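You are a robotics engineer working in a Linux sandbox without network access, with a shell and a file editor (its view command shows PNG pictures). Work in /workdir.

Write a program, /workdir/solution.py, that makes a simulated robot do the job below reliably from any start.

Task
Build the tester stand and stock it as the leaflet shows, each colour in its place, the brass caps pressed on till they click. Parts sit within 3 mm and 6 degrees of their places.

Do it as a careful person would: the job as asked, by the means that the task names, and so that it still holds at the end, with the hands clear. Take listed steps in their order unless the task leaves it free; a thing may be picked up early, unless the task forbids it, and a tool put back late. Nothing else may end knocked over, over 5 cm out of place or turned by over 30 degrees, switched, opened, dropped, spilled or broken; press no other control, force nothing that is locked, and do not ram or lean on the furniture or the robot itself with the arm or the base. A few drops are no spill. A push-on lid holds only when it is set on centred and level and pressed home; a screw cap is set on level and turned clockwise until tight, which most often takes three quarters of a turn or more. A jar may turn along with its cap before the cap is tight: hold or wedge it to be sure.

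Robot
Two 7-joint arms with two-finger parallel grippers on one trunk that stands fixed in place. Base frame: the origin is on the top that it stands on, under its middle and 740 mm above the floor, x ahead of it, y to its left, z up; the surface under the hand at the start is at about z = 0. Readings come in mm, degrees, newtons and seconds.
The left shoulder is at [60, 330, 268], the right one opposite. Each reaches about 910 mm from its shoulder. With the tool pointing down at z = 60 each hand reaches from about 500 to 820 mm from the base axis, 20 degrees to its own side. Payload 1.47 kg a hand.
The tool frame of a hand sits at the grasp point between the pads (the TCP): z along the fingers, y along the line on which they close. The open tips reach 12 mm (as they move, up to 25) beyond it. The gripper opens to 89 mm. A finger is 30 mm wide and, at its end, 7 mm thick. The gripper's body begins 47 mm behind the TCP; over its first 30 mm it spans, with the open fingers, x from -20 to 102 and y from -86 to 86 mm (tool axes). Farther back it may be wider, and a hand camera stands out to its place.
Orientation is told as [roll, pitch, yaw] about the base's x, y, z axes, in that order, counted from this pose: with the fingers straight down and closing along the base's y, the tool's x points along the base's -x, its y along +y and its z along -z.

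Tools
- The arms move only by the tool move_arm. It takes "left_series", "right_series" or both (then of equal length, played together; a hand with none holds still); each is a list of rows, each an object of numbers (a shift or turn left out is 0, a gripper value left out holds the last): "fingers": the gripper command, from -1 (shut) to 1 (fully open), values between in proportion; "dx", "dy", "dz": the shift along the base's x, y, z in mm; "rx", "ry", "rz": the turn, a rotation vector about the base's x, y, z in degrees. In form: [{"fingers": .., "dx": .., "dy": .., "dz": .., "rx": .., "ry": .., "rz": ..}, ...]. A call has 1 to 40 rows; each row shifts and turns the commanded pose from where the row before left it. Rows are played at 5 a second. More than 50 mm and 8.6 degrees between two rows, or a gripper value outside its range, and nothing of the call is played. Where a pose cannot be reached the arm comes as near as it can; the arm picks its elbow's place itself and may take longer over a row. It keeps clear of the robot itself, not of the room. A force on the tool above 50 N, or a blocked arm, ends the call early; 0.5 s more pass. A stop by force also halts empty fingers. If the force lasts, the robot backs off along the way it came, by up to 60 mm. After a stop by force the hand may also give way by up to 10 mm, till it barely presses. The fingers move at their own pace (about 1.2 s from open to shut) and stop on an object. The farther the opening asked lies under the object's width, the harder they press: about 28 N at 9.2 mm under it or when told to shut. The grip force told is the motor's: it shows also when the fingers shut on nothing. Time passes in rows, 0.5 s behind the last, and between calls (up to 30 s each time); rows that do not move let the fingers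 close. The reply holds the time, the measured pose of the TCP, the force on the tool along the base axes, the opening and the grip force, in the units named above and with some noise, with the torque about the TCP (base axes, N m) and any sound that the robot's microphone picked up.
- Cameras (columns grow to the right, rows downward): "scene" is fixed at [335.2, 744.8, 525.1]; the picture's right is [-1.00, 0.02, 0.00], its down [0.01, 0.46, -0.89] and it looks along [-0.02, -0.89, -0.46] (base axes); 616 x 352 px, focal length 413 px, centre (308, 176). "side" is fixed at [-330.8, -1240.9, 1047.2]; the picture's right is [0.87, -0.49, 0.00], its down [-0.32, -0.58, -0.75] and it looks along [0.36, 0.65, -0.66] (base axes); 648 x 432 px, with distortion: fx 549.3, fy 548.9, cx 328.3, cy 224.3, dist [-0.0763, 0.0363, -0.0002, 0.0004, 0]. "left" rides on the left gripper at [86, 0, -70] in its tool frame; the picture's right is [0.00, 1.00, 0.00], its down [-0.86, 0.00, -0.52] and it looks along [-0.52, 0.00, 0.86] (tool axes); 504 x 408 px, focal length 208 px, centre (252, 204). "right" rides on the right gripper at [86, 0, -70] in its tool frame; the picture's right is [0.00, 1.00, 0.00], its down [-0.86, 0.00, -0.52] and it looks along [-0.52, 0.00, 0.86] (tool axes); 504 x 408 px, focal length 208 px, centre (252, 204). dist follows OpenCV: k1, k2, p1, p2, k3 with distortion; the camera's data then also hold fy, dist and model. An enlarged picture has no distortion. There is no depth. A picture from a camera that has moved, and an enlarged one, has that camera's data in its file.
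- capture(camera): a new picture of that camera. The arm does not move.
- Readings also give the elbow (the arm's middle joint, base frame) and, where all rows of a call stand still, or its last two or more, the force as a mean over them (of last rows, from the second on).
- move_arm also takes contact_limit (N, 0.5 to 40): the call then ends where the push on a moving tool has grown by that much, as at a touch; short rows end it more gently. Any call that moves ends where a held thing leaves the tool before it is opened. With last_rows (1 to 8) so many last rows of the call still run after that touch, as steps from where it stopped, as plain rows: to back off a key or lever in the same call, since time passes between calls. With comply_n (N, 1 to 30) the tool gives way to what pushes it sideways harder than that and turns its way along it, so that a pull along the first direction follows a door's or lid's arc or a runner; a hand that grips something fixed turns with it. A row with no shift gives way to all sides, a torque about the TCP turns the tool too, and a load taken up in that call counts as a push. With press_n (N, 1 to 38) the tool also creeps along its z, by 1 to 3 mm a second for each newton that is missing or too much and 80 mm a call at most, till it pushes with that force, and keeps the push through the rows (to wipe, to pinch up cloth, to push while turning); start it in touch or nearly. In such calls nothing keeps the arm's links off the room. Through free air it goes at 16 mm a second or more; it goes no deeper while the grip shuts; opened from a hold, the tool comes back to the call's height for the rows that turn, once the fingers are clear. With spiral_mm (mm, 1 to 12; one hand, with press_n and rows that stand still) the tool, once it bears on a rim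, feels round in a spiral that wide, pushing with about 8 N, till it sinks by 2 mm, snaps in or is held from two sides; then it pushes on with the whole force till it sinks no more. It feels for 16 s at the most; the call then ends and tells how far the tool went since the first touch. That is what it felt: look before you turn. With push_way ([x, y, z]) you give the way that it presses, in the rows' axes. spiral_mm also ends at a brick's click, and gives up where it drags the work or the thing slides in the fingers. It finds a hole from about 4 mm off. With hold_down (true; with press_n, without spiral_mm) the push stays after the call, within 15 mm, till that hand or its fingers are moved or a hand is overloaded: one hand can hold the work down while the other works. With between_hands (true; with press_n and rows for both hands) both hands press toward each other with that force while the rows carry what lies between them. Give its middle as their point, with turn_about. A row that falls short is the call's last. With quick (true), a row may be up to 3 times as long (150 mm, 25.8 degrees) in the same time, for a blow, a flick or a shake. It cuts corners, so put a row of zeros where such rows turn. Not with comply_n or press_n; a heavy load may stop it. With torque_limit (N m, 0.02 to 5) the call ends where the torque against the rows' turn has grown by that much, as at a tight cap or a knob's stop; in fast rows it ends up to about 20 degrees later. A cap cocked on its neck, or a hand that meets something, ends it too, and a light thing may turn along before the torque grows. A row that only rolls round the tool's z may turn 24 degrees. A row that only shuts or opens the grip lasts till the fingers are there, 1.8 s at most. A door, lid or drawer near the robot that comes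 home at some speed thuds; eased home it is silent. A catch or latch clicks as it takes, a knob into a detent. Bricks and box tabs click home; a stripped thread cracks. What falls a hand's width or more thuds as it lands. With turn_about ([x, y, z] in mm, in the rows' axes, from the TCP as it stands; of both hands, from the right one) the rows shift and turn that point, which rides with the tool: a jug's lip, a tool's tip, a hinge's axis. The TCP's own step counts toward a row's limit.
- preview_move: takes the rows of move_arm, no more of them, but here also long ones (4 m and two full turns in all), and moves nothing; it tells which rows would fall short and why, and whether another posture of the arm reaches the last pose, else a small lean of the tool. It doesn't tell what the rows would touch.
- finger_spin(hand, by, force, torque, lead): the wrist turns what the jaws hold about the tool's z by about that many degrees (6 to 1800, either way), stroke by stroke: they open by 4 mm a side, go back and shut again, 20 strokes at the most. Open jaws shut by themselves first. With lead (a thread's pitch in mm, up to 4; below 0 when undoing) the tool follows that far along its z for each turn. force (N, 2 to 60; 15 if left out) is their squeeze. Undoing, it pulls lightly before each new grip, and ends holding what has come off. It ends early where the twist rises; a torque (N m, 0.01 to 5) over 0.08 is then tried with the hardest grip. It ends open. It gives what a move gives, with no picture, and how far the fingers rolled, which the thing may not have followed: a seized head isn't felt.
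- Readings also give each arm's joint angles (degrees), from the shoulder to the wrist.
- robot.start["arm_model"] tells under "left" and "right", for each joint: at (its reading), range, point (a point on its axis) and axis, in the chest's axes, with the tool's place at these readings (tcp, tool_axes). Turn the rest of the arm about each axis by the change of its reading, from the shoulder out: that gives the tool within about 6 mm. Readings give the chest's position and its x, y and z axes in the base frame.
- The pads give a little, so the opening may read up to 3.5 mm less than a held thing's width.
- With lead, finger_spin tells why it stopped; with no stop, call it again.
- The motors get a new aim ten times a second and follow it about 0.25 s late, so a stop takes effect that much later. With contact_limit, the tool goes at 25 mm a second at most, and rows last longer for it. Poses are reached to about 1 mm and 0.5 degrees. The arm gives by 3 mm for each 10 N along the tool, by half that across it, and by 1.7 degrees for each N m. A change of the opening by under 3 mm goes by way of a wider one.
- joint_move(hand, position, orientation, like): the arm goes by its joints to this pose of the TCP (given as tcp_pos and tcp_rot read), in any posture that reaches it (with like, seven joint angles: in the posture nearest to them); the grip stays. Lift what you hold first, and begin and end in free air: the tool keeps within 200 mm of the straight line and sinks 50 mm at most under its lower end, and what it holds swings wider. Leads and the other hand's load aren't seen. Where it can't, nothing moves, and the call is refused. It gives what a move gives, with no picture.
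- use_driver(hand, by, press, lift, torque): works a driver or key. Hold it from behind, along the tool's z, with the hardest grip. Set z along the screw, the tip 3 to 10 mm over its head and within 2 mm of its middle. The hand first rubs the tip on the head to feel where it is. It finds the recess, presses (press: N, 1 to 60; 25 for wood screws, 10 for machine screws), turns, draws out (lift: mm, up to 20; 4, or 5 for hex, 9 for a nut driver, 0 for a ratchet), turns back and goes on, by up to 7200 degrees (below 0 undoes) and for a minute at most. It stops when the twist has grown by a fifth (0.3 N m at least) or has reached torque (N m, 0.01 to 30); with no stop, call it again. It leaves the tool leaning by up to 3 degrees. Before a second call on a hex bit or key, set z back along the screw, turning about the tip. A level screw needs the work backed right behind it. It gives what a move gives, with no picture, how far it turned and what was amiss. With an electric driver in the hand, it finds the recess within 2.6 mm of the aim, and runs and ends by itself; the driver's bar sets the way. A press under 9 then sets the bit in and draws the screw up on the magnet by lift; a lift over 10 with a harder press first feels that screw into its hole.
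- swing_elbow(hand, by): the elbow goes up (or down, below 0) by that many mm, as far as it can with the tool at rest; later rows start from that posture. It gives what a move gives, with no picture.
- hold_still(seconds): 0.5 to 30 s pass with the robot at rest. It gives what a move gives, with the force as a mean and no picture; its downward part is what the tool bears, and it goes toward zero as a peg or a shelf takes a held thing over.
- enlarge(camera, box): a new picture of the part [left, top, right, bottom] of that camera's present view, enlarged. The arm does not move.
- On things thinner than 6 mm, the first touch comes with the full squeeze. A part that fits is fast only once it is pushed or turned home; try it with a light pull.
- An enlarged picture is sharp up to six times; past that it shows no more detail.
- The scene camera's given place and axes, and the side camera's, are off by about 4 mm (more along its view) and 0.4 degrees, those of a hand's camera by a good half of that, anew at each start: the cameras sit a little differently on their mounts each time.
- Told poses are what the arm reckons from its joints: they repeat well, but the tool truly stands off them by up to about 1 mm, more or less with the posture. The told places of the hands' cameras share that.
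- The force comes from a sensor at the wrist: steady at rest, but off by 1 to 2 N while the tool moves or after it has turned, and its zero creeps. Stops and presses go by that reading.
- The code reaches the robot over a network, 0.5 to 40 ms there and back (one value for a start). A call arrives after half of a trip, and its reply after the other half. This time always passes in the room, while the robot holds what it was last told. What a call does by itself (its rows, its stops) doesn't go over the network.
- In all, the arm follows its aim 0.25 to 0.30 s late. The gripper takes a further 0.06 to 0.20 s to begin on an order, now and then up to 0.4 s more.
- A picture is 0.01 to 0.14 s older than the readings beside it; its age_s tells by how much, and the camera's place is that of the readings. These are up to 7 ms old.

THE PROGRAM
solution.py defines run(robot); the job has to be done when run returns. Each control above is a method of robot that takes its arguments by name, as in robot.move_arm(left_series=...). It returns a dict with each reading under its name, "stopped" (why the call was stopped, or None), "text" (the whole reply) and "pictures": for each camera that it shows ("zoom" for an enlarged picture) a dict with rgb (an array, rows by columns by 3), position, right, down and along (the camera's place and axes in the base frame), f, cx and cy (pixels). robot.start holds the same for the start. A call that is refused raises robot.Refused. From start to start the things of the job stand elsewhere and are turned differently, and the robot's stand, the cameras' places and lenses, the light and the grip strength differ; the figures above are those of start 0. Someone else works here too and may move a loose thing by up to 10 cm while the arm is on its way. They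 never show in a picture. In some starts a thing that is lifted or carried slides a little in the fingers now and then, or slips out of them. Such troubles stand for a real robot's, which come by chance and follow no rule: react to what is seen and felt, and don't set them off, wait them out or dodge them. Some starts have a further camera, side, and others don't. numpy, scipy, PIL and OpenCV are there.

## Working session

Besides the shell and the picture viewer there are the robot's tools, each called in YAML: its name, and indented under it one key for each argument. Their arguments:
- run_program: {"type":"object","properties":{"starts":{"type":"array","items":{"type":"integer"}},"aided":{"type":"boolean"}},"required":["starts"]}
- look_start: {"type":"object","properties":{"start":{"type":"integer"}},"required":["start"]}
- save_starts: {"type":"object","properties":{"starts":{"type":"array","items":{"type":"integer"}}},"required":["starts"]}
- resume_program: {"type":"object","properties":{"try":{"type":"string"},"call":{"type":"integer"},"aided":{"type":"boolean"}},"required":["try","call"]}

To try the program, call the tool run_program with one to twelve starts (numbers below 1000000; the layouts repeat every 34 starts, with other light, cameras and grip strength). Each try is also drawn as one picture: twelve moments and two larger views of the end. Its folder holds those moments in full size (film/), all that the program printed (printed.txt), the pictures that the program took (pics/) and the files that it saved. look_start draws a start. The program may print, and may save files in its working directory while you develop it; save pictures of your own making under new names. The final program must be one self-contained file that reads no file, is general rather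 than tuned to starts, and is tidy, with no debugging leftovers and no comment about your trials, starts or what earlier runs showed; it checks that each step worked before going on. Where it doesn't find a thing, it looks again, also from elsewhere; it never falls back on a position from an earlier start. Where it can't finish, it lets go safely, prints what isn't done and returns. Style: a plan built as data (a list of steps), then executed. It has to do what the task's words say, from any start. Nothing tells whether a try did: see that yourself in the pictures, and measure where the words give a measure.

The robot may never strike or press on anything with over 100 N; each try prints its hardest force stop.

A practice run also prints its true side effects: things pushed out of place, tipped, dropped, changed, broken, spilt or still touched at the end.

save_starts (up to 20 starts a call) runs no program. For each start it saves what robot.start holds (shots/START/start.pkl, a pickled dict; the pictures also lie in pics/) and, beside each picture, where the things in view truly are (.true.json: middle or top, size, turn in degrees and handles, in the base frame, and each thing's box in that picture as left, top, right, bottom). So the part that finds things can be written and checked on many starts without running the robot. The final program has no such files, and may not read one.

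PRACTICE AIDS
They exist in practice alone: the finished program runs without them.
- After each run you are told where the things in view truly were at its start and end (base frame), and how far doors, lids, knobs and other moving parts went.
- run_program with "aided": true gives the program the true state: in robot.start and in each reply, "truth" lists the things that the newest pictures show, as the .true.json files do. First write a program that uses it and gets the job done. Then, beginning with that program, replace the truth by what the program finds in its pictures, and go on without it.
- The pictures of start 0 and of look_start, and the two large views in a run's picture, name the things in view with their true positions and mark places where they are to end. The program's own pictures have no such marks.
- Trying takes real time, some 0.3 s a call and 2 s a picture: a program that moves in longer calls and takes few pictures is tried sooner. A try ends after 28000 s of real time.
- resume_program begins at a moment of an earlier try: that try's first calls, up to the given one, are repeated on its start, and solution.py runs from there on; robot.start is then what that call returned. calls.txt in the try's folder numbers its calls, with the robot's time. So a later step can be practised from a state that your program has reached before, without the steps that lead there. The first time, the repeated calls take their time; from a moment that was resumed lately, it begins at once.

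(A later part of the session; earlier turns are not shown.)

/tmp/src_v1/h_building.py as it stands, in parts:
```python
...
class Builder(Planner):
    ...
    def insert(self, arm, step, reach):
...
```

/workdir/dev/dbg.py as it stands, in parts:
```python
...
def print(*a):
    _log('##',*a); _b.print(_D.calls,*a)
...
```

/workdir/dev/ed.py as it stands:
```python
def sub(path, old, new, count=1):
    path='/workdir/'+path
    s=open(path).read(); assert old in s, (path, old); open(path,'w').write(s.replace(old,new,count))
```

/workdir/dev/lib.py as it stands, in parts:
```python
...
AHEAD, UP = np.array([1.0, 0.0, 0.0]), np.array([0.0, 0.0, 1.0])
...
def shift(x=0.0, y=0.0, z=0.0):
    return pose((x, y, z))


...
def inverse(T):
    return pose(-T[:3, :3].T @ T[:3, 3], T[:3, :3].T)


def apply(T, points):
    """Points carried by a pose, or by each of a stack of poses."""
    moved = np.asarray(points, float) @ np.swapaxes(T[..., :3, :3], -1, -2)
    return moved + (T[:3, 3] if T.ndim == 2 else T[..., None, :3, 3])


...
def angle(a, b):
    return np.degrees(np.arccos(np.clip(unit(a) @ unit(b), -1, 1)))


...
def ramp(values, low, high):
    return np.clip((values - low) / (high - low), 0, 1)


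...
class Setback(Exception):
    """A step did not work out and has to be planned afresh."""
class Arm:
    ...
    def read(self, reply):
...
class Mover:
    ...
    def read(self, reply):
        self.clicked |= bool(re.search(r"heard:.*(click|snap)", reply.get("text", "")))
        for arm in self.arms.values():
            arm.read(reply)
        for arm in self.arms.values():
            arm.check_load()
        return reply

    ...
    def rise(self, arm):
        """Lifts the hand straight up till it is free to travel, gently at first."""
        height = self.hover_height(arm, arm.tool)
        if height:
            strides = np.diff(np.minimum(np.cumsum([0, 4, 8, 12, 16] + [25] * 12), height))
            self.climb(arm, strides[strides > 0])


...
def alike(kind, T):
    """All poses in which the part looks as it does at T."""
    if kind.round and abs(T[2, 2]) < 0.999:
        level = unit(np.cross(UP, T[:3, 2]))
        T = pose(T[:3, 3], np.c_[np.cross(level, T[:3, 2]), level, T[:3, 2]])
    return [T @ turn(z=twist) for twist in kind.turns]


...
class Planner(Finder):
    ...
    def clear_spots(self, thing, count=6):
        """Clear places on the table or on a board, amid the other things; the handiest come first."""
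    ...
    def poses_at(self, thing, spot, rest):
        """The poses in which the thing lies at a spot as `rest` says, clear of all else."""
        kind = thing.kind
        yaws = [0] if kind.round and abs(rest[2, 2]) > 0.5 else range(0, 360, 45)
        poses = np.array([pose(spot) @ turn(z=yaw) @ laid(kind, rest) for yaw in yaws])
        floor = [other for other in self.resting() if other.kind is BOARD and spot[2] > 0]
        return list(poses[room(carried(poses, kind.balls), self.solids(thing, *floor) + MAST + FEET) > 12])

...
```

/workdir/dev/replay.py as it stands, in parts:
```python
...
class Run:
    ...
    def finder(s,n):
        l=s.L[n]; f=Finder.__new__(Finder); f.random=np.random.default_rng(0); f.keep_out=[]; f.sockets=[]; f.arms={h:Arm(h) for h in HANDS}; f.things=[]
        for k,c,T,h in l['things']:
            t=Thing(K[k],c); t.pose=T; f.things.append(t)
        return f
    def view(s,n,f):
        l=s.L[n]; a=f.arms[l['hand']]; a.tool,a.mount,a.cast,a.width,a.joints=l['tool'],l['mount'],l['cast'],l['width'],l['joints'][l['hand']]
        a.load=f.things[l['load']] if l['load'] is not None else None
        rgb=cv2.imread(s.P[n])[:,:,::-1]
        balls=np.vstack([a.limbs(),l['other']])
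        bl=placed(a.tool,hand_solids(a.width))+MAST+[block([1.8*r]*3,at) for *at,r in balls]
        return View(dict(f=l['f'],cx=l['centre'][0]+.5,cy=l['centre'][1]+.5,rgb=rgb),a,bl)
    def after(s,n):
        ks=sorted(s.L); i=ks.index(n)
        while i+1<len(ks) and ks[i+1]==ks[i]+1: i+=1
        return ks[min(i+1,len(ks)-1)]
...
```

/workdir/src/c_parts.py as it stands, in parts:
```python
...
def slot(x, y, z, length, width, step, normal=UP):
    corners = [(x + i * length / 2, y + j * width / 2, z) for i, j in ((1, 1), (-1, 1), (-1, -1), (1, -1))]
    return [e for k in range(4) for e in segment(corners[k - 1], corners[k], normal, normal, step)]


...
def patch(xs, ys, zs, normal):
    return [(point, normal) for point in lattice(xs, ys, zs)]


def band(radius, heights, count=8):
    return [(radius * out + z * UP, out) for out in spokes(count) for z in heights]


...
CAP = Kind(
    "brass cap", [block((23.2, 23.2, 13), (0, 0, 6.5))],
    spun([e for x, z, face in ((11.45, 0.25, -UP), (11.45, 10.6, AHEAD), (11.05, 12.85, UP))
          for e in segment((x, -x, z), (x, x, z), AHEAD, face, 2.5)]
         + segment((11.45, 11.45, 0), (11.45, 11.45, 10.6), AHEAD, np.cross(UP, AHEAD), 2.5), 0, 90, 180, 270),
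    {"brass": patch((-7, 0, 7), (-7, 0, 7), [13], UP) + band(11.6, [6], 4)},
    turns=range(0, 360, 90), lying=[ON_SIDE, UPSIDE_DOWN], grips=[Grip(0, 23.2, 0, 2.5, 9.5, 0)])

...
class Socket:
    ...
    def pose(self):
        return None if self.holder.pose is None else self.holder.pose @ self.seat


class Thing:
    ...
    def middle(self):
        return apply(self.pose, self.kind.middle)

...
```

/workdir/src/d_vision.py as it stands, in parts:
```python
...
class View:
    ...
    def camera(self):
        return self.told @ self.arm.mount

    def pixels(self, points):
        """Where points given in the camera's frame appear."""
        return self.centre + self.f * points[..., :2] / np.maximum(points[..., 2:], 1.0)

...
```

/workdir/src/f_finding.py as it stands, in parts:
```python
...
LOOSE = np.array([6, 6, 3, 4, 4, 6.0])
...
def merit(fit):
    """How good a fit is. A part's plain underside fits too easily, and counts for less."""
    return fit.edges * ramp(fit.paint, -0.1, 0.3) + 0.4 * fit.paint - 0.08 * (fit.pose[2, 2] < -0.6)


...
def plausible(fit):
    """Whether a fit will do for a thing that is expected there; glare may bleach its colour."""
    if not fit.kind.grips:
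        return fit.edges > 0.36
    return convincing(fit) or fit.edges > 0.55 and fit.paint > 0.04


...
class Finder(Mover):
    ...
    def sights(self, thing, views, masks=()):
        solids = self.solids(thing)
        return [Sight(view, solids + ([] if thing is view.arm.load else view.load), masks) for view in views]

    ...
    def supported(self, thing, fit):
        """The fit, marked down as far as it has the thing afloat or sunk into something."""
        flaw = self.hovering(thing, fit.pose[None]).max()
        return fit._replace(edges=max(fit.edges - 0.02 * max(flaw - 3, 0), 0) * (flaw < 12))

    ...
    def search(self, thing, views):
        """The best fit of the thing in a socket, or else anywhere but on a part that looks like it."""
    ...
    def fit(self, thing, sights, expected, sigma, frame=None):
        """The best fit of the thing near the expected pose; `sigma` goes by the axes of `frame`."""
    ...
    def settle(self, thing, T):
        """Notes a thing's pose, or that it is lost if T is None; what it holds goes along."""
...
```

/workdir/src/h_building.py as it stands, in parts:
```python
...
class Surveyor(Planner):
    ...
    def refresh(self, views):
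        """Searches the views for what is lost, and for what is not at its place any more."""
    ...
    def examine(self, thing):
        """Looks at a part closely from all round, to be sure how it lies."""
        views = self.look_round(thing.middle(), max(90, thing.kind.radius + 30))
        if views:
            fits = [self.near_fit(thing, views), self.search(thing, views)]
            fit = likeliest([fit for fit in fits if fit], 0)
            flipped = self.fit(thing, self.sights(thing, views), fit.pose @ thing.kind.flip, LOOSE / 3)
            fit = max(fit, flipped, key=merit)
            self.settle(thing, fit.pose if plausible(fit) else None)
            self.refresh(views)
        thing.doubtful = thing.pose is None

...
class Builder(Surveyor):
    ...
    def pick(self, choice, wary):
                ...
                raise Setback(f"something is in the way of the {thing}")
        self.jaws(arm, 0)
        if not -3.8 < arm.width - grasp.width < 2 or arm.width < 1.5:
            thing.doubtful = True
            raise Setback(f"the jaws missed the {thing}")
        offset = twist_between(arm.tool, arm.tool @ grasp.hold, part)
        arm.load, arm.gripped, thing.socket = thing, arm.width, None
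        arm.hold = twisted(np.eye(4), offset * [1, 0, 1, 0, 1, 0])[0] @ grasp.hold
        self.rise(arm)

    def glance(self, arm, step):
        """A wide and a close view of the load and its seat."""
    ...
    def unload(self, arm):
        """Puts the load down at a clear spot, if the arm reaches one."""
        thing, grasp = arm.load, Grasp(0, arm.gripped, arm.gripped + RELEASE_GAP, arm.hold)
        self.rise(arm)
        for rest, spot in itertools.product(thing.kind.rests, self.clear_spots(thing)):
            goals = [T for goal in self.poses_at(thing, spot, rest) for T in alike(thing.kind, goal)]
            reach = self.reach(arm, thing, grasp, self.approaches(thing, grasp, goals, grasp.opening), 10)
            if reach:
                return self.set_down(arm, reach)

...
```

View /workdir/m.png

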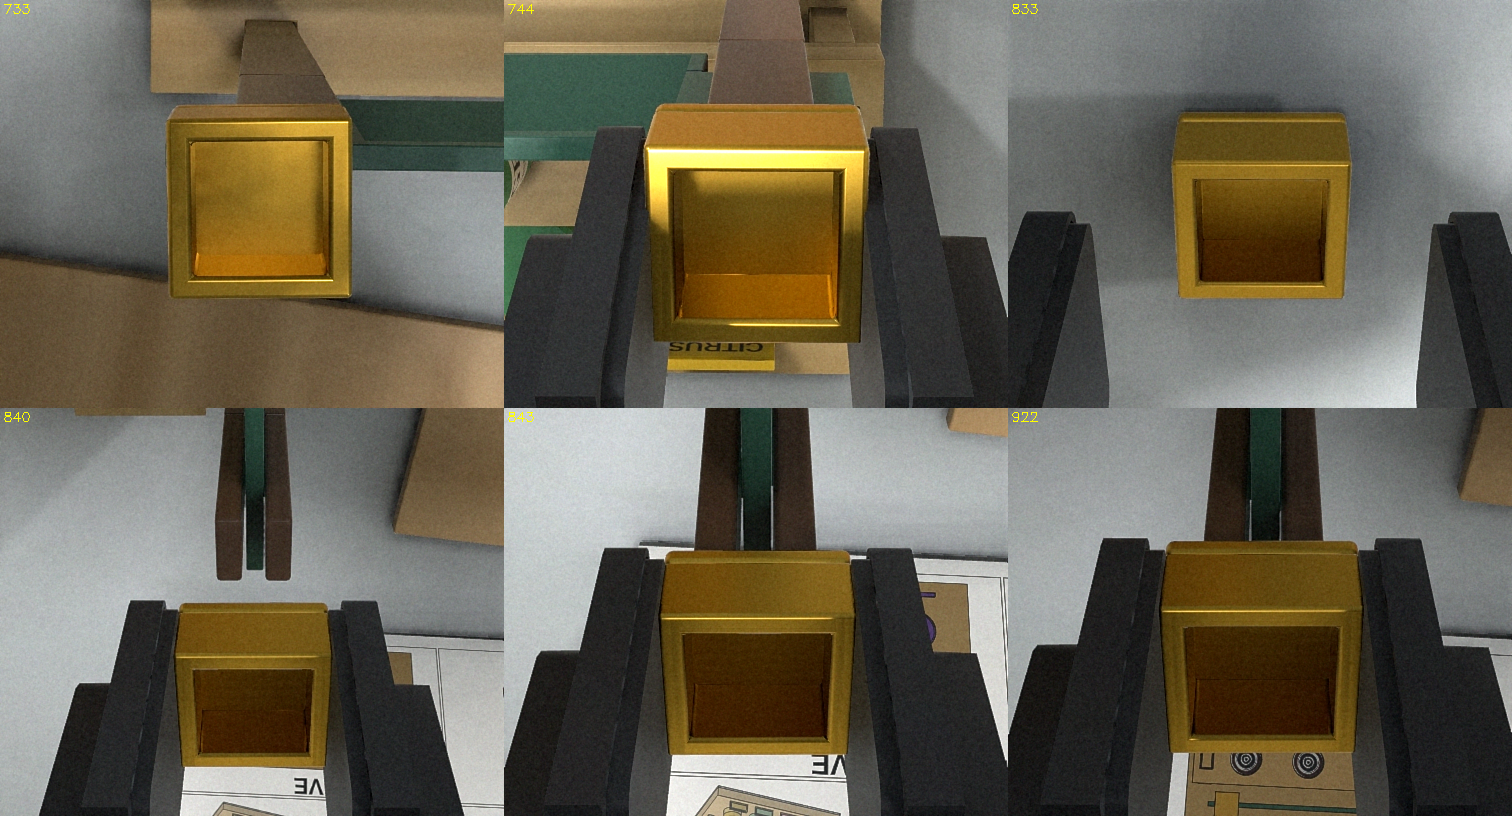

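```bash
cd /workdir && grep "slipped out" runs/0*/log.txt | grep "##" | sed -E 's/runs.//; s/.log.txt//; s/##.*: the//' | cut -c1-70; python3 - <<'E'
import sys; sys.path.insert(0,'dev')
from ed import sub
sub('src/c_parts.py','''AHEAD, np.cross(UP, AHEAD), 2.5), 0, 90, 180, 270),
    {"brass": patch((-7, 0, 7), (-7, 0, 7), [13], UP) + band(11.6, [6], 4)},''','''AHEAD, np.cross(UP, AHEAD), 2.5), 0, 90, 180, 270)
    + slot(0, 0, 0, 17.6, 17.6, 2.5, -UP),
    {"brass": patch((-7, 0, 7), (-7, 0, 7), [13], UP) + band(11.6, [6], 4) + patch((-10, 10), (-10, 0, 10), [0], -UP)},''')
E
./build.sh dev/dbg.py; cat > dev/t21.py <<'E'
from replay import *
import re
def test(run,ns,name):
    R=Run(run); f=R.finder(R.after(ns[-1]))
    views=[R.view(n,f) for n in ns]
    c=[t for t in f.things if t.kind.name==name and t.pose is not None]
    th=min(c,key=lambda t:np.abs(views[-1].pixels(apply(inverse(views[-1].camera()),t.middle()))-views[-1].size/2).max())
    s=f.sights(th,views); out=[]
    for T in (th.pose,th.pose@th.kind.flip):
        x=f.fit(th,s,T,LOOSE/3); out.append('%d/%d n%d m%.2f t%d'%(100*x.edges,100*x.paint,x.count,merit(x),angle(x.pose[:3,2],UP)))
    print(run,ns,th,*out,sep=' | ')
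for fn in sorted(glob.glob('/workdir/runs/02[24]*/log.txt')):
    L=open(fn).read().split('\n')
    for i,l in enumerate(L):
        m=re.search(r'EXAMINED (.*?) \(',l)
        if m:
            nm=re.sub('(purple|pink|green|yellow) ','',m[1])
            ns=[x for x in L[:i] if 'fit '+m[1] in x and x.count(',')==3]
            if ns: test(fn.split('/')[-2],eval(re.search(r'\[.*?\]',ns[-1])[0]),nm)
test('024_start7',[594,596],'brass cap')
test('024_start7',[831,833],'brass cap')
test('024_start7',[555,557],'brass cap')
E
cd dev && python3 t21.py
```

```text
020_start13: 110  209  shelf slipped out of the fingers
020_start13: 848 1484  cheek slipped out of the fingers
020_start13:1490 3085  purple serum bottle slipped out of the fingers
020_start14: 108  209  shelf slipped out of the fingers
020_start2:  81  159  cheek slipped out of the fingers
022_start15: 564  866  brass cap slipped out of the fingers
024_start10: 104  194  shelf slipped out of the fingers
024_start10: 524  857  forked post slipped out of the fingers
024_start10: 635 1027  brass cap slipped out of the fingers
024_start7: 561  868  brass cap slipped out of the fingers
024_start8: 203  332  yellow serum bottle slipped out of the fingers
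024_start8: 299  496  purple cream jar slipped out of the fingers
022_start13 | [234, 236, 238, 240] | purple cream jar | 69/97 n484 m1.08 t20 | 68/5 n319 m0.21 t159
022_start14 | [291, 293, 295, 297] | green cream jar | 57/96 n496 m0.96 t0 | 64/7 n299 m0.23 t179
022_start14 | [321, 323, 325, 327] | yellow cream jar | 61/80 n493 m0.93 t16 | 66/2 n317 m0.13 t163
022_start14 | [605, 607, 609, 612] | brass cap | 55/69 n216 m0.83 t0 | 49/61 n260 m0.66 t179
022_start14 | [614, 616, 618, 620] | brass cap | 55/55 n208 m0.77 t0 | 48/60 n249 m0.64 t179
022_start14 | [630, 632, 644, 647] | header sign | 46/57 n118 m0.69 t81 | 44/35 n83 m0.58 t98
022_start14 | [653, 655, 657, 659] | header sign | 81/89 n384 m1.18 t0 | 76/76 n388 m0.99 t179
022_start14 | [688, 691, 693, 696] | brass cap | 63/91 n278 m1.00 t0 | 45/60 n360 m0.62 t179
022_start14 | [698, 701, 703, 706] | brass cap | 63/91 n277 m1.00 t0 | 46/62 n360 m0.64 t179
022_start14 | [710, 713, 715, 717] | brass cap | 61/89 n281 m0.98 t0 | 45/56 n357 m0.60 t178
022_start14 | [719, 722, 724, 727] | brass cap | 62/90 n279 m0.99 t0 | 46/61 n362 m0.64 t179
022_start14 | [750, 753, 755, 758] | brass cap | 64/90 n280 m1.01 t0 | 47/59 n361 m0.63 t179
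022_start14 | [760, 763, 765, 768] | brass cap | 63/91 n277 m1.00 t0 | 46/64 n360 m0.65 t179
022_start14 | [772, 775, 777, 780] | brass cap | 62/90 n278 m0.98 t0 | 44/60 n363 m0.61 t179
022_start14 | [782, 785, 787, 790] | brass cap | 60/90 n279 m0.96 t0 | 45/60 n360 m0.62 t179
022_start14 | [794, 797, 799, 802] | brass cap | 63/90 n278 m1.00 t0 | 46/63 n359 m0.64 t179
022_start14 | [804, 807, 809, 812] | brass cap | 61/90 n282 m0.98 t0 | 44/60 n357 m0.61 t179
022_start14 | [835, 838, 840, 843] | brass cap | 62/90 n278 m0.99 t0 | 44/56 n363 m0.59 t179
022_start15 | [587, 589, 591, 593] | brass cap | 59/94 n293 m0.97 t0 | 43/70 n399 m0.64 t178
022_start2 | [493, 495, 497, 499] | brass cap | 64/86 n266 m0.99 t26 | 48/52 n388 m0.62 t156
024_start10 | [126, 128, 130, 132] | shelf | 89/97 n1337 m1.29 t3 | 86/97 n421 m1.18 t176
024_start10 | [272, 274, 276, 278] | pink cream jar | 64/97 n346 m1.03 t89 | 54/0 n343 m0.14 t91
024_start10 | [349, 351, 353, 355] | yellow cream jar | 63/80 n345 m0.95 t90 | 54/0 n346 m0.14 t90
024_start10 | [546, 548, 550, 552] | forked post | 73/87 n593 m1.09 t0 | 67/75 n494 m0.90 t179
024_start10 | [661, 663, 665, 667] | brass cap | 74/96 n221 m1.13 t1 | 49/59 n326 m0.65 t177
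024_start11 | [94, 96, 98, 100] | shelf | 78/98 n1290 m1.18 t13 | 76/98 n392 m1.08 t166
024_start11 | [151, 153, 155, 157] | pink serum bottle | 60/94 n388 m0.99 t46 | 24/1 n328 m-0.01 t132
024_start11 | [168, 170, 172, 174] | pink serum bottle | 63/95 n387 m1.01 t50 | 19/23 n342 m0.18 t129
024_start12 | [139, 141, 143, 145] | yellow serum bottle | 58/84 n218 m0.93 t0 | 20/20 n175 m0.16 t177
024_start3 | [168, 170, 172, 174] | pink serum bottle | 69/90 n371 m1.06 t90 | 29/31 n367 m0.42 t91
024_start3 | [594, 596, 598, 600] | brass cap | 72/95 n221 m1.11 t0 | 53/60 n347 m0.69 t179
024_start5 | [60, 62, 64, 66] | cheek | 76/80 n106 m1.09 t89 | 55/80 n105 m0.87 t90
024_start5 | [68, 70, 72, 75] | cheek | 69/51 n15 m0.90 t89 | 53/36 n16 m0.69 t90
024_start5 | [98, 100, 102, 104] | cheek | 55/94 n466 m0.93 t0 | 27/92 n373 m0.57 t179
024_start5 | [146, 148, 150, 152] | cheek | 75/67 n105 m1.03 t89 | 74/67 n104 m1.01 t90
024_start5 | [166, 168, 170, 172] | cheek | 79/67 n103 m1.07 t90 | 78/51 n100 m0.98 t89
024_start5 | [191, 193, 195, 197] | cheek | 73/75 n106 m1.04 t90 | 68/75 n109 m0.99 t89
024_start5 | [201, 203, 205, 207] | cheek | 78/67 n105 m1.06 t90 | 75/75 n105 m1.06 t89
024_start5 | [211, 213, 215, 217] | cheek | 73/80 n106 m1.06 t90 | 73/75 n105 m1.03 t89
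024_start5 | [238, 240, 242, 244] | cheek | 79/2 n103 m0.25 t90 | 75/67 n106 m1.02 t89
024_start5 | [248, 250, 252, 254] | cheek | 72/67 n103 m0.99 t90 | 69/67 n101 m0.96 t89
024_start5 | [258, 260, 262, 264] | cheek | 77/75 n102 m1.08 t90 | 80/51 n103 m1.00 t90
024_start5 | [287, 289, 291, 293] | cheek | 75/80 n106 m1.08 t89 | 76/75 n105 m1.07 t90
024_start6 | [304, 306, 308, 310] | yellow cream jar | 62/84 n514 m0.97 t0 | 63/0 n323 m0.10 t179
024_start7 | [117, 119, 121, 123] | purple serum bottle | 63/95 n373 m1.02 t53 | 27/24 n345 m0.25 t128
024_start7 | [586, 588, 590, 592] | brass cap | 65/86 n292 m1.01 t3 | 68/73 n399 m0.90 t179
024_start7 | [698, 700, 702, 704] | brass cap | 66/80 n293 m0.98 t0 | 73/59 n399 m0.89 t179
024_start8 | [163, 165, 168, 171] | green serum bottle | 55/82 n377 m0.89 t0 | 20/17 n305 m0.13 t178
024_start8 | [228, 230, 232, 234] | yellow serum bottle | 50/81 n380 m0.84 t0 | 14/7 n305 m0.02 t178
024_start8 | [284, 287, 289, 291] | purple cream jar | 56/95 n510 m0.95 t0 | 51/6 n321 m0.16 t179
024_start8 | [330, 332, 334, 336] | purple cream jar | 60/95 n317 m0.99 t90 | 57/0 n319 m0.14 t91
024_start8 | [363, 365, 367, 369] | pink cream jar | 52/94 n510 m0.90 t0 | 50/0 n321 m0.06 t179
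024_start8 | [420, 422, 424, 427] | yellow cream jar | 60/80 n508 m0.93 t0 | 60/0 n319 m0.07 t179
024_start9 | [95, 97, 99, 101] | cheek | 63/82 n113 m0.96 t0 | 33/82 n133 m0.58 t179
024_start9 | [202, 204, 206, 208] | pink serum bottle | 67/94 n367 m1.05 t89 | 30/30 n363 m0.43 t91
024_start9 | [349, 351, 353, 355] | yellow cream jar | 58/96 n498 m0.97 t14 | 66/0 n311 m0.09 t165
024_start9 | [558, 560, 562, 564] | brass cap | 68/95 n262 m1.07 t33 | 49/80 n363 m0.74 t147
024_start7 | [594, 596] | brass cap | 0/0 n0 m0.00 t0 | 0/0 n0 m-0.08 t179
024_start7 | [831, 833] | brass cap | 0/0 n0 m0.00 t0 | 0/0 n0 m-0.08 t179
024_start7 | [555, 557] | brass cap | 0/0 n0 m0.00 t0 | 0/0 n0 m-0.08 t179
```

```bash
cd /workdir && python3 - <<'E'
import sys; sys.path.insert(0,'dev')
from ed import sub
sub('src/c_parts.py','''    + slot(0, 0, 0, 17.6, 17.6, 2.5, -UP),
    {"brass": patch((-7, 0, 7), (-7, 0, 7), [13], UP) + band(11.6, [6], 4) + patch((-10, 10), (-10, 0, 10), [0], -UP)},''','''    + slot(0, 0, 0, 17.6, 17.6, 1.2, -UP),
    {"brass": [p for z, normal in ((13, UP), (0, -UP)) for p in patch((-7, 0, 7), (-7, 0, 7), [z], normal)]
     + band(11.6, [6], 4)},''')
sub('src/f_finding.py','''    """How good a fit is. A part's plain underside fits too easily, and counts for less."""
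    return fit.edges * ramp(fit.paint, -0.1, 0.3) + 0.4 * fit.paint - 0.08 * (fit.pose[2, 2] < -0.6)''','''    """How good a fit is. A part's plain side fits too easily, and counts for less."""
    underside = (fit.pose[2, 2] < -0.6) * (0.04 if fit.kind is CAP else -0.08)
    return fit.edges * ramp(fit.paint, -0.1, 0.3) + 0.4 * fit.paint + underside''')
E
./build.sh dev/dbg.py; cd dev; sed -i "s/            if ns: test/            if ns and 'cap' in nm: test/; /^test('024_start7'/d" t21.py; python3 t21.py | cut -d'|' -f1,4,5
```

```text
022_start14 | 55/69 n216 m0.83 t0 | 35/83 n297 m0.73 t178
022_start14 | 55/55 n208 m0.77 t0 | 34/81 n281 m0.71 t178
022_start14 | 63/91 n278 m1.00 t0 | 34/91 n481 m0.75 t179
022_start14 | 63/91 n277 m1.00 t0 | 35/91 n482 m0.76 t179
022_start14 | 61/89 n281 m0.98 t0 | 35/89 n484 m0.76 t178
022_start14 | 62/90 n279 m0.99 t0 | 36/90 n486 m0.77 t179
022_start14 | 64/90 n280 m1.01 t0 | 35/90 n484 m0.76 t179
022_start14 | 63/91 n277 m1.00 t0 | 35/91 n483 m0.77 t179
022_start14 | 62/90 n278 m0.98 t0 | 33/90 n483 m0.74 t179
022_start14 | 60/90 n279 m0.96 t0 | 35/90 n485 m0.75 t179
022_start14 | 63/90 n278 m1.00 t0 | 36/90 n483 m0.76 t179
022_start14 | 61/90 n282 m0.98 t0 | 34/90 n482 m0.74 t179
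022_start14 | 62/90 n278 m0.99 t0 | 34/90 n482 m0.74 t179
022_start15 | 59/94 n293 m0.97 t0 | 34/94 n521 m0.76 t178
022_start2 | 64/86 n266 m0.99 t26 | 40/85 n504 m0.79 t156
024_start10 | 74/96 n221 m1.13 t1 | 37/96 n446 m0.80 t177
024_start3 | 72/95 n221 m1.11 t0 | 41/96 n467 m0.84 t178
024_start7 | 65/86 n292 m1.01 t3 | 69/80 n519 m1.05 t179
024_start7 | 66/80 n293 m0.98 t0 | 72/73 n520 m1.06 t179
024_start9 | 68/95 n262 m1.07 t33 | 39/95 n478 m0.82 t148
```

```bash
cd /workdir && python3 - <<'E'
import sys; sys.path.insert(0,'dev')
from ed import sub
sub('src/f_finding.py','''    underside = (fit.pose[2, 2] < -0.6) * (0.04 if fit.kind is CAP else -0.08)''','''    underside = (fit.pose[2, 2] < -0.6) * (0.07 if fit.kind is CAP else -0.08)''')
sub('src/h_building.py','''            self.settle(thing, fit.pose if plausible(fit) else None)
            self.refresh(views)''','''            self.settle(thing, fit.pose if plausible(self.supported(thing, fit)) else None)
            self.refresh(views)''')
sub('src/h_building.py','''            self.rise(arm)
        raise Setback(f"the {thing} does not go in")''','''            self.rise(arm)
        thing.doubtful = True
        raise Setback(f"the {thing} does not go in")''')
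sub('src/h_building.py','''        for rest, spot in itertools.product(thing.kind.rests, self.clear_spots(thing)):
            goals = [T for goal in self.poses_at(thing, spot, rest) for T in alike(thing.kind, goal)]''','''        for lift, rest, spot in itertools.product((0, 5, 15), thing.kind.rests, self.clear_spots(thing)):
            goals = [shift(z=lift) @ T for goal in self.poses_at(thing, spot, rest) for T in alike(thing.kind, goal)]''')
E
cat dev/t18.py | head -30; cd dev; python3 t18.py 024 2>&1 | head -60 | cut -c1-150
```

```text
from replay import *
for run in sys.argv[1:]:
  for d in sorted(glob.glob(f'/workdir/runs/{run}*')):
    L=pickle.load(open(d+'/looks.pkl','rb'))
    for i,l in enumerate(L[:-3]):
        if l['load'] is None or L[i-1]['load'] is not None and L[i-1]['load']==l['load']: continue
        k,c,T,_=l['things'][l['load']]; kind=K[k]; l2=L[i+2]
        if l2['load']!=l['load']: continue
        T2=l['tool']@inverse(l2['tool'])@l2['things'][l['load']][2]
        mid=apply(T,kind.middle); tr=None
        def true(l,mid):
            c=[np.array(t['centre'],float) for t in (l['truth'] or []) if 'centre' in t and k.split()[-1] in t['name']]
            c=[x for x in c if np.linalg.norm(x-mid)<25]
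            return c[0] if c else None
        p=L[i-1]; pm=apply(p['things'][l['load']][2],kind.middle)
        t0,t1=true(p,pm),true(l,mid)
        Rt=l['tool'][:3,:3]
        ch=twist_between(l['tool']@shift(z=12),T,T2)
        sl=(t1-mid)@Rt if t1 is not None else None
        res=(t1-apply(T2,kind.middle))@Rt if t1 is not None else None
        if np.abs(ch).max()>1 or sl is not None and np.abs(sl).max()>1.8:
            print(d[-8:],l['n'],c or '',k,'w%.0f'%l['width'],'upd',ch,'true-before',sl,'true-after',res)
_start10 56  cheek w50 upd [ 0.1 -0.1  2.1 -0.1 -0.3 -0.1] true-before [-0.  -0.1  3.4] true-after [-0.2 -0.1  1.3]
_start10 187 pink serum bottle w29 upd [-0.1 -0.   4.3 -0.1 -0.  -0. ] true-before None true-after None
_start10 385 yellow cream jar w40 upd [ 0.9  0.1  2.9 -0.1 -1.6  0.3] true-before None true-after None
_start11 184 pink serum bottle w29 upd [-6.7 -0.3  2.4  0.   8.3  0.3] true-before None true-after None
_start12 54  cheek w50 upd [-0.2  0.7  4.3  0.2 -0.2 -0.1] true-before [-0.4 -0.5  4.3] true-after [-0.2 -1.3  0. ]
_start12 126 purple serum bottle w29 upd [ 0.4  0.8  1.6  0.1 -0.2 -0. ] true-before None true-after None
_start12 409  forked post w16 upd [-0.8 -0.3 14.2 -0.1  0.3 -0.2] true-before [-0.  -0.3 14.9] true-after [ 0.5 -0.1  0.7]
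4_start3 207 green serum bottle w30 upd [-0.5  0.   4.9  0.  -0.  -0. ] true-before None true-after None
4_start3 423 green name plate w42 upd [  0.3   0.    0.4   0.  -10.   -0.2] true-before [ 0.5  0.2 -0.3] true-after [ 4.4  0.2 -0.7]
4_start4 368 green name plate w42 upd [ 3.9 -0.8 -6.9  0.1  0.4 -0. ] true-before [ 0.4 -0.3 -1.1] true-after [-3.6  0.5  5.8]
4_start5 114  cheek w50 upd [ 4.7  0.1 -1.9 -0.3  7.4  0.5] true-before [ 0.1 -0.2 -1. ] true-after [-4.7 -0.2  0.9]
4_start6 443  forked post w16 upd [-2.5 -0.   0.4  0.1 -2.5  1. ] true-before [-4.2 -0.4 -0.2] true-after [ 1.4 -0.2 -0.6]
4_start7 76  cheek w50 upd [-2.7 -0.1  5.8  0.  -0.3  0. ] true-before [-2.  -0.5  6.5] true-after [ 0.8 -0.5  0.6]
4_start7 133 purple serum bottle w29 upd [-1.8  0.2  3.8  0.   0.3 -0.2] true-before None true-after None
4_start7 365 green name plate w42 upd [ 0.   0.1  4.6 -0.   5.4 -0. ] true-before [2.4 0.2 3.7] true-after [ 0.4  0.  -1.2]
4_start7 436  forked post w16 upd [ 0.1 -0.  14.8 -0.  -0.1  0.2] true-before [ 1.5 -0.2 14.3] true-after [ 1.6 -0.2 -0.4]
4_start7 602  brass cap w23 upd [ 3.2 -0.  -5.6 -0.2  5.1  0.6] true-before None true-after None
4_start7 740  brass cap w23 upd [-4.5 -0.   3.4  0.  -2.5  0.1] true-before None true-after None
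4_start7 839  brass cap w23 upd [ 1.7 -0.  -3.2 -0.   6.6  0.2] true-before None true-after None
4_start8 52  cheek w50 upd [-0.5  0.1  7.1 -0.  -0.2 -0. ] true-before [-0.4 -0.3  7.5] true-after [ 0.2 -0.5  0.4]
4_start8 75  cheek w50 upd [-0.4  0.1  6.9  0.   0.  -0.1] true-before [ 0.2 -0.   6.9] true-after [ 0.5 -0.2  0.1]
4_start8 244 yellow serum bottle w30 upd [ 0.   0.1  1.4  0.1 -0.2  0. ] true-before None true-after None
4_start8 662  brass cap w23 upd [-1.1 -0.   2.8 -0.1 -6.   0.5] true-before None true-after None
```

```bash
cd /workdir && for f in runs/0{20,22,24}*/log.txt; do awk -v f=$f '/PICK/{p=$1; pt=$2; pl=$0} /slipped out/{print substr(f,6,12), "calls after pick", $1-p, "t", $2-pt, substr(pl,11,100)}' $f; done; cat dev/mock.py | head -90
```

```text
020_start13/ calls after pick 110 t 209 
020_start13/ calls after pick 848 t 1484 
020_start13/ calls after pick 1490 t 3085 
020_start14/ calls after pick 108 t 209 
020_start15/ calls after pick 0 t 0 
020_start15/ calls after pick 0 t 0 
020_start2/l calls after pick 81 t 159 
022_start15/ calls after pick 8 t 21 PICK brass cap [ 500. -124.    7.] tilt 0 left 0.3 w23.2 lean 0 to [350.  90. 229.] tilt 0
024_start10/ calls after pick 10 t 20 PICK shelf [ 441. -578.   18.] tilt 3 right 0.5 w50 lean 0 to [ 306. -120.   80.] tilt 0
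024_start10/ calls after pick 8 t 13 PICK forked post [ 468. -401.  120.] tilt 0 right 0.2 w16 lean 0 to [ 350. -230.  121.] tilt 0
024_start10/ calls after pick 9 t 17 PICK brass cap [305. 408.   7.] tilt 0 left 0.9 w23.2 lean 8 to [ 350. -230.  228.] tilt 0
024_start7/l calls after pick 9 t 16 PICK brass cap [317. 225.  16.] tilt 0 right 0.4 w23.2 lean 0 to [319. -25. 229.] tilt 0
024_start8/l calls after pick 8 t 13 PICK yellow serum bottle [417. 462.  57.] tilt 0 left 0.2 w30 lean 0 to [291.  89. 123.] tilt 0
024_start8/l calls after pick 8 t 20 PICK purple cream jar [179. 634.  20.] tilt 0 left 4.1 w40 lean -45 to [244. 279.  30.] tilt 0
"""Truth-based stand-in for the robot and the vision: tests planning and flow."""
import sys,pickle,time,glob; sys.path[:0]=['/workdir/dev','/workdir']
import lib
from lib import *
np.set_printoptions(suppress=True,precision=1,linewidth=200)
K={k.name:k for k in (LEAFLET,BASE,RACK,BOARD,CHEEK,POST,SIGN,PLATE,SHELF,BOTTLE,JAR,CAP)}
class Mock:
    class Refused(Exception): pass
    def __init__(s,n):
        s.start=pickle.load(open(f'/workdir/shots/{n}/start.pkl','rb')); s.st=dict(s.start); s.st['stopped']=None; s.st['text']=''; s.n=0; s.b=None; s.expect=0; s.drop=None
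    def set(s,h,q,text=''):
        T=link_poses(h,q)[-1]
        s.st[h+'_tcp_pos']=T[:3,3].tolist(); s.st[h+'_tcp_rot']=Rotation.from_matrix((T@DOWN)[:3,:3]).as_euler('xyz',degrees=True).tolist(); s.st[h+'_joint angles']=list(q); s.n+=1
        if s.b and s.b.arms[h].load:
            a=s.b.arms[h]; s.b.truth[a.load]=T@a.hold
            if s.drop and s.drop(a): s.st[h+'_width']=0
        return dict(s.st,text=text)
    def joint_move(s,hand,position,orientation,like): return s.set(hand,np.array(like))
    def capture(s,camera): s.n+=1; return dict(pictures={camera:s.start['pictures'][camera]})
    def enlarge(s,camera,box): s.n+=1; return dict(pictures={'zoom':s.start['pictures'][camera]})
    def move_arm(s,left_series=None,right_series=None,**o):
        h='left' if left_series else 'right'; q=np.array(s.st[h+'_joint angles']); T=link_poses(h,q)[-1]
        rows=left_series or right_series; assert len(rows)<=40
        for r in rows:
            d=np.array([r.get(k,0) for k in('dx','dy','dz','rx','ry','rz')]); assert np.linalg.norm(d[:3])<=50 and np.linalg.norm(d[3:])<=8.6
            T=pose(T[:3,3]+d[:3],(turn(*d[3:])@T)[:3,:3])
            if 'fingers' in r: s.st[h+'_width']=max((r['fingers']+1)/2*OPEN,s.expect if r['fingers']==-1 else 0)
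        if np.abs([[r.get(k,0) for k in('dx','dy','dz','rx','ry','rz')] for r in rows]).max()>0:
            Q=postures(h,T,0.5)
            if len(Q): q=Q[np.argmin(((Q-q)**2).sum(1))]
            else: print('UNREACHABLE')
        return s.set(h,q,'heard: snap' if 'press_n' in o else '')
def world(n): return [(K[k],c,T) for k,c,T,*_ in pickle.load(open(f'/workdir/dev/world{n}.pkl','rb'))]
class B(Builder):
    verbose=False
    def __init__(s,n):
        r=Mock(n); super().__init__(r); r.b=s; s.truth={}; s.moves=[]; W=world(n)
        for t in s.things:
            k=[i for i,w in enumerate(W) if w[0] is t.kind and w[1]==t.colour][0]; s.truth[t]=W.pop(k)[2]
    def known(s):
        for t in s.things: s.settle(t,s.truth[t])
        sides=[t.middle()[1] for t in s.resting()]; s.keep_out=fences(min(sides)-120,max(sides)+120)
        steps=leaflet_steps(COLOURS)
        for st,so in zip(steps,s.seats): st.socket=so
        return steps
    def look(s,arm,*a,**k): s.robot.n+=1; return View(arm.wide,arm,[])
    def sights(s,*a): return []
    def search(s,th,views): return None if s.truth[th] is None else Fit(th.kind,s.truth[th],.7,.9,100)
    def fit(s,th,sights,T,sigma,frame=None):
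        W=s.truth[th]
        if W is not None and misfit(th.kind,T,W)<3*sigma[:3].max()+1.5: return Fit(th.kind,matched(th.kind,W,T),.7,.9,100)
        return Fit(th.kind,T,.1,.1,100)
    def calibrate(s,*a): pass
    def read_leaflet(s,*a): return COLOURS
    def pick(s,ch,wary):
        s.robot.expect=ch.grasp.width; th=ch.thing
        s.moves.append('%s %s%.1f w%g t%d>%d'%(th,ch.arm.hand[0],ch.cost,ch.grasp.width,angle(th.pose[:3,2],UP),angle(ch.place.part[:3,2],UP)))
        if s.verbose: print(s.moves[-1])
        super().pick(ch,wary)
    def scatter(s,th,at,rng,spread=45,rest=None):
        """a random resting pose on the table, the board, the rack or the base, near `at`"""
        sides=[np.eye(4),turn(180,0,0),turn(90,0,0),turn(0,90,0)]
        P={CHEEK:[.1,0,.8,.1],SHELF:[.7,.15,.15,0],BOTTLE:[.1,0,.9,0],JAR:[.35,.25,.4,0],PLATE:[0,0,1,0],POST:[0,0,1,0],SIGN:[0,0,1,0],CAP:[.4,.35,.25,0]}[th.kind]
        rest=sides[rng.choice(4,p=P) if rest is None else rest]
        for i in range(3000):
            p=np.r_[at[:2]+rng.normal(size=2)*(spread+i/20),0]; fl=[]
            for o in s.things[:4]:
                if o.kind is not LEAFLET and (np.abs(apply(inverse(s.truth[o]),p))[:2]<o.kind.corners.max(0)[:2]).all(): p[2]=o.kind.solids[0].half[2]*2
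            T=pose(p)@turn(z=rng.uniform(0,360))@laid(th.kind,rest)
            sol=[x for o in s.things if o is not th and s.truth[o] is not None for x in placed(s.truth[o],o.kind.solids)]+MAST+FEET+[rod(100,0,300)._replace(pose=shift(*SHOULDER[h][:2],150)) for h in HANDS]
            if room(carried(shift(z=.6)@T,th.kind.balls),sol)>0.3: return T
if __name__=='__main__':
    for a in sys.argv[1:]:
        n,seed=map(int,a.split(':')); b=B(n); rng=np.random.default_rng(seed); t=time.process_time(); out=[]
        def drop(arm):
            if seed and rng.random()<0.012 and arm.load.kind is not SIGN:
                b.truth[arm.load]=b.scatter(arm.load,arm.tool[:3,3],rng); return True
        b.robot.drop=drop; lib.Builder=lambda r:b; lib.print=lambda *x: out.append(' '.join(map(str,x)))
        lib.run(b.robot); print(a,b.robot.n,'calls %.0fs'%(time.process_time()-t),len(b.moves),'moves',out,flush=True)
```

```bash
cd /workdir && cat src/b_arm.py
```

```text
# ---------------------------------------------------------------- the robot's body

HANDS = ("left", "right")
SIDE = {"left": 1.0, "right": -1.0}
SHOULDER = {hand: np.array([60.0, 330.0 * SIDE[hand], 267.9]) for hand in HANDS}
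SENSE = {"left": np.array([-1.0, 1, -1, 1, -1, 1, -1]), "right": np.ones(7)}
LIMITS = np.array([[-175, 175], [-116, 118], [-175, 175], [-3, 181],
                   [-175, 175], [8, 178], [-175, 175]], float)
UPPER_ARM, FOREARM, WRIST = np.array([[52.5, 0, 293], [-77.5, 0, 342.5], [-76, 0, 246.8]])
FLANGE = np.diag([-1.0, -1.0, 1.0])
DOWN = pose(axes=np.diag([-1.0, 1.0, -1.0]))
CAMERA_TILT = 31.1
MOUNT = shift(85.6, 0, -70.4) @ turn(y=-CAMERA_TILT) @ turn(z=90)
OPEN = 88.8
PARKED = np.array([-30.0, -10, 0, 65, 0, 80, 0])

# The camera mast, the feet of the arms, the table top and the wall behind it.
MAST = [rod(92, 0, 88), block((180, 52, 16), (-17, 0, 92)), block((130, 100, 150), (-135, 0, 780)),
        *placed(shift(-3, 0, 95) @ turn(y=-15), [rod(38, 0, 640)])]
FEET = [solid for hand in HANDS for solid in placed(
    shift(*SHOULDER[hand][:2]), [rod(130, 0, 12), block((50, 60, 50), (-65, 0, 35))])]
TABLE = block((4000, 4000, 200), (0, 0, -100))
WALL = block((200, 4000, 4000), (870, 0, 0))

# Balls (x, y, z, radius) that fill the links of the right arm; the left is its mirror image.
LINK_BALLS = [np.array(link, float) for link in (
    [(0, 0, -235, 52), (0, 0, -175, 48), (0, 0, -115, 48), (0, 0, -55, 48), (0, 0, 0, 48)],
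    [(0, 65, 0, 48), (0, 68, 55, 48), (0, 65, 110, 50), (0, 0, 110, 50), (0, 0, 175, 48)],
    [(-40, 0, -70, 46), (0, 10, 0, 46)],
    [(0, -50, 0, 46), (-40, -55, 45, 44), (-77, -30, 80, 46), (-77, 0, 110, 44), (-77, 0, 170, 44)],
    [(0, 0, -130, 42), (0, -30, -80, 38), (0, -60, -35, 35), (0, -55, 0, 40)],
    [(0, 0, 0, 44), (-40, 0, 0, 44), (-76, 0, -15, 42), (-76, 0, 45, 40), (-76, 0, 85, 38)])]
PALM_BALLS = np.array(
    [(x, y, -57, 11) for x in (-11, 5, 21) for y in (-40, -20, 0, 20, 40)]
    + [(x, y, z, r) for x, z, r in ((5, -78, 28), (3, -104, 32), (0, -132, 36)) for y in (-25, 0, 25)]
    + [(-46, y, z, 11) for y in (-9, 9) for z in (-91, -109)]
    + [(50, 0, -113, 8), (68, 0, -102, 8), (92, -8, -83, 20), (92, 8, -83, 20)], float)


def tip_reach(width):
    """How far the finger tips reach beyond the TCP at this opening."""
    return np.sqrt(54.73 ** 2 - (width / 2 - 9.4) ** 2) - 30.04


def knuckle(width):
    """y and z of the outermost point of a finger's linkage."""
    return 46 + 0.37 * width, -41 - 0.3 * width


def finger_balls(width):
    tip, (y, z) = tip_reach(width), knuckle(width)
    inner = width / 2
    one = [(x, inner + 3, tip - back, 3) for x in (-12.5, -4, 4, 12.5) for back in (3, 12, 24, 37)]
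    one += [(x, inner + 8, tip - back, 5) for x in (-4, 4) for back in (15, 25, 35)]
    one += [(x, inner + 10, tip - 46, 8) for x in (-7, 7)]
    one += [(0, (inner + 14 + y) / 2, (tip - 46 + z) / 2, 9), (0, y, z, 9)]
    one = np.array(one, float)
    return np.vstack([one, one * [1, -1, 1, 1]])


def hand_balls(width):
    return np.vstack([finger_balls(width), PALM_BALLS])


def hand_solids(width):
    """The parts of a hand that hide things from its own camera, with a little to spare."""
    tip, (y, z) = tip_reach(width), knuckle(width)
    out = [block((64, 104, 105), (1, 0, -98))]
    for s in (-1, 1):
        start, end = np.array([0, s * (width / 2 + 11), tip - 46]), np.array([0, s * y, z])
        slope = np.degrees(np.arctan2(end[2] - start[2], end[1] - start[1]))
        link = block((18, np.linalg.norm(end - start) + 18, 24))
        out += [block((33.5, 8, 44), (0, s * (width / 2 + 3), tip - 20.6)),
                block((19, 9, 36), (0, s * (width / 2 + 10), tip - 26)),
                block((31, 20, 36), (0, s * (width / 2 + 10), tip - 55)),
                link._replace(pose=pose((start + end) / 2) @ turn(x=slope))]
    return out


def _about(axis, radians):
    c, s = np.cos(radians), np.sin(radians)
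    i, j = (0, 1) if axis == 2 else (2, 0)
    R = np.zeros(np.shape(radians) + (3, 3))
    R[..., axis, axis] = 1
    R[..., i, i], R[..., i, j], R[..., j, i], R[..., j, j] = c, -s, s, c
    return R


def link_poses(hand, joints):
    """Poses of the six links and of the tool, for one posture or a stack of them."""
    radians = np.radians(np.asarray(joints, float) * SENSE[hand])
    steps = {2: UPPER_ARM, 5: WRIST, 3: FOREARM}
    axes, place, out = np.eye(3), SHOULDER[hand], []
    for k in range(7):
        axes = axes @ _about(1 if k % 2 else 2, radians[..., k])
        if k - 1 in (3, 5):
            place = place + out[-1][..., :3, :3] @ steps[k - 1]
        elif k == 2:
            place = place + axes @ steps[k]
        T = np.zeros(radians.shape[:-1] + (4, 4))
        T[..., :3, :3], T[..., :3, 3], T[..., 3, 3] = axes @ FLANGE if k == 6 else axes, place, 1
        out.append(T)
    return out


def link_balls(hand, links):
    return [carried(T, balls * [1, -SIDE[hand], 1, 1]) for T, balls in zip(links, LINK_BALLS)]


def postures(hand, tool, step=4.0):
    """The postures that put the tool at this pose, one set for each value of the last joint."""
    last = np.radians(span(172, step))
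    sixth = tool[:3, :3] @ FLANGE @ _about(2, -last)
    line = tool[:3, 3] - sixth @ WRIST - SHOULDER[hand]
    upper, fore = np.linalg.norm(UPPER_ARM), np.linalg.norm(FOREARM)
    bend = ((line ** 2).sum(1) - upper ** 2 - fore ** 2) / (2 * upper * fore)
    fourth = (np.arccos(np.clip(bend, -1, 1)) + np.arctan2(UPPER_ARM[0], UPPER_ARM[2])
              - np.arctan2(FOREARM[0], FOREARM[2]))
    folded = UPPER_ARM + _about(1, fourth) @ FOREARM
    slant = np.arctan2(folded[:, 0], folded[:, 2])
    along = unit(line)
    share = (along * sixth[:, :, 1]).sum(1)
    first = unit(sixth[:, :, 1] - share[:, None] * along)
    cosine = -share / (np.tan(fourth - slant) * np.sqrt(1 - share ** 2 + 1e-12))
    valid = (np.abs(bend) < 1) & (np.abs(cosine) < 1)
    sine = np.sqrt(np.clip(1 - cosine ** 2, 0, 1))
    out = []
    for swivel in (1, -1):
        across = cosine[:, None] * first + swivel * sine[:, None] * np.cross(along, first)
        third = np.stack([across, np.cross(along, across), along], -1) @ _about(1, -slant)
        rest = np.swapaxes(third @ _about(1, fourth), 1, 2) @ sixth
        for s in (1, -1):
            out.append(np.stack([
                np.arctan2(s * third[:, 1, 2], s * third[:, 0, 2]),
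                s * np.arccos(np.clip(third[:, 2, 2], -1, 1)),
                np.arctan2(s * third[:, 2, 1], -s * third[:, 2, 0]), fourth,
                np.arctan2(-rest[:, 0, 1], rest[:, 1, 1]),
                np.arctan2(-rest[:, 2, 0], rest[:, 2, 2]), last], 1)[valid])
    joints = np.degrees(np.vstack(out)) * SENSE[hand]
    return joints[joint_slack(joints) > 1.5]


def joint_slack(joints):
    return np.minimum(joints - LIMITS[:, 0], LIMITS[:, 1] - joints).min(-1)


def self_room(links, tool_balls):
    """Room between the far end of an arm and its own column and upper arm."""
    column = np.concatenate(links[:2], -2)
    return np.minimum(ball_room(np.concatenate([links[4], links[5], tool_balls], -2), column),
                      ball_room(tool_balls, np.concatenate([links[2], links[3]], -2)))


def strain(hand, joints):
    """How awkward postures are: elbow low or aside, joints near their ends, arm stretched."""
    links = link_poses(hand, joints)
    elbow, wrist = (links[k][..., :3, 3] - SHOULDER[hand] for k in (2, 4))
    aside = np.abs((elbow * unit(np.cross(wrist, UP))).sum(-1))
    ends = np.minimum(joints - LIMITS[:, 0], LIMITS[:, 1] - joints)
    return (aside / 120 + np.maximum(60 - elbow[..., 2], 0) / 40
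            + (np.maximum(14 - ends, 0) ** 2).sum(-1) / 50
            + (np.abs(joints[..., [0, 2, 4]]) ** 2).sum(-1) / 150 ** 2
            + np.maximum(np.linalg.norm(wrist, axis=-1) - 600, 0) ** 2 / 500)
```

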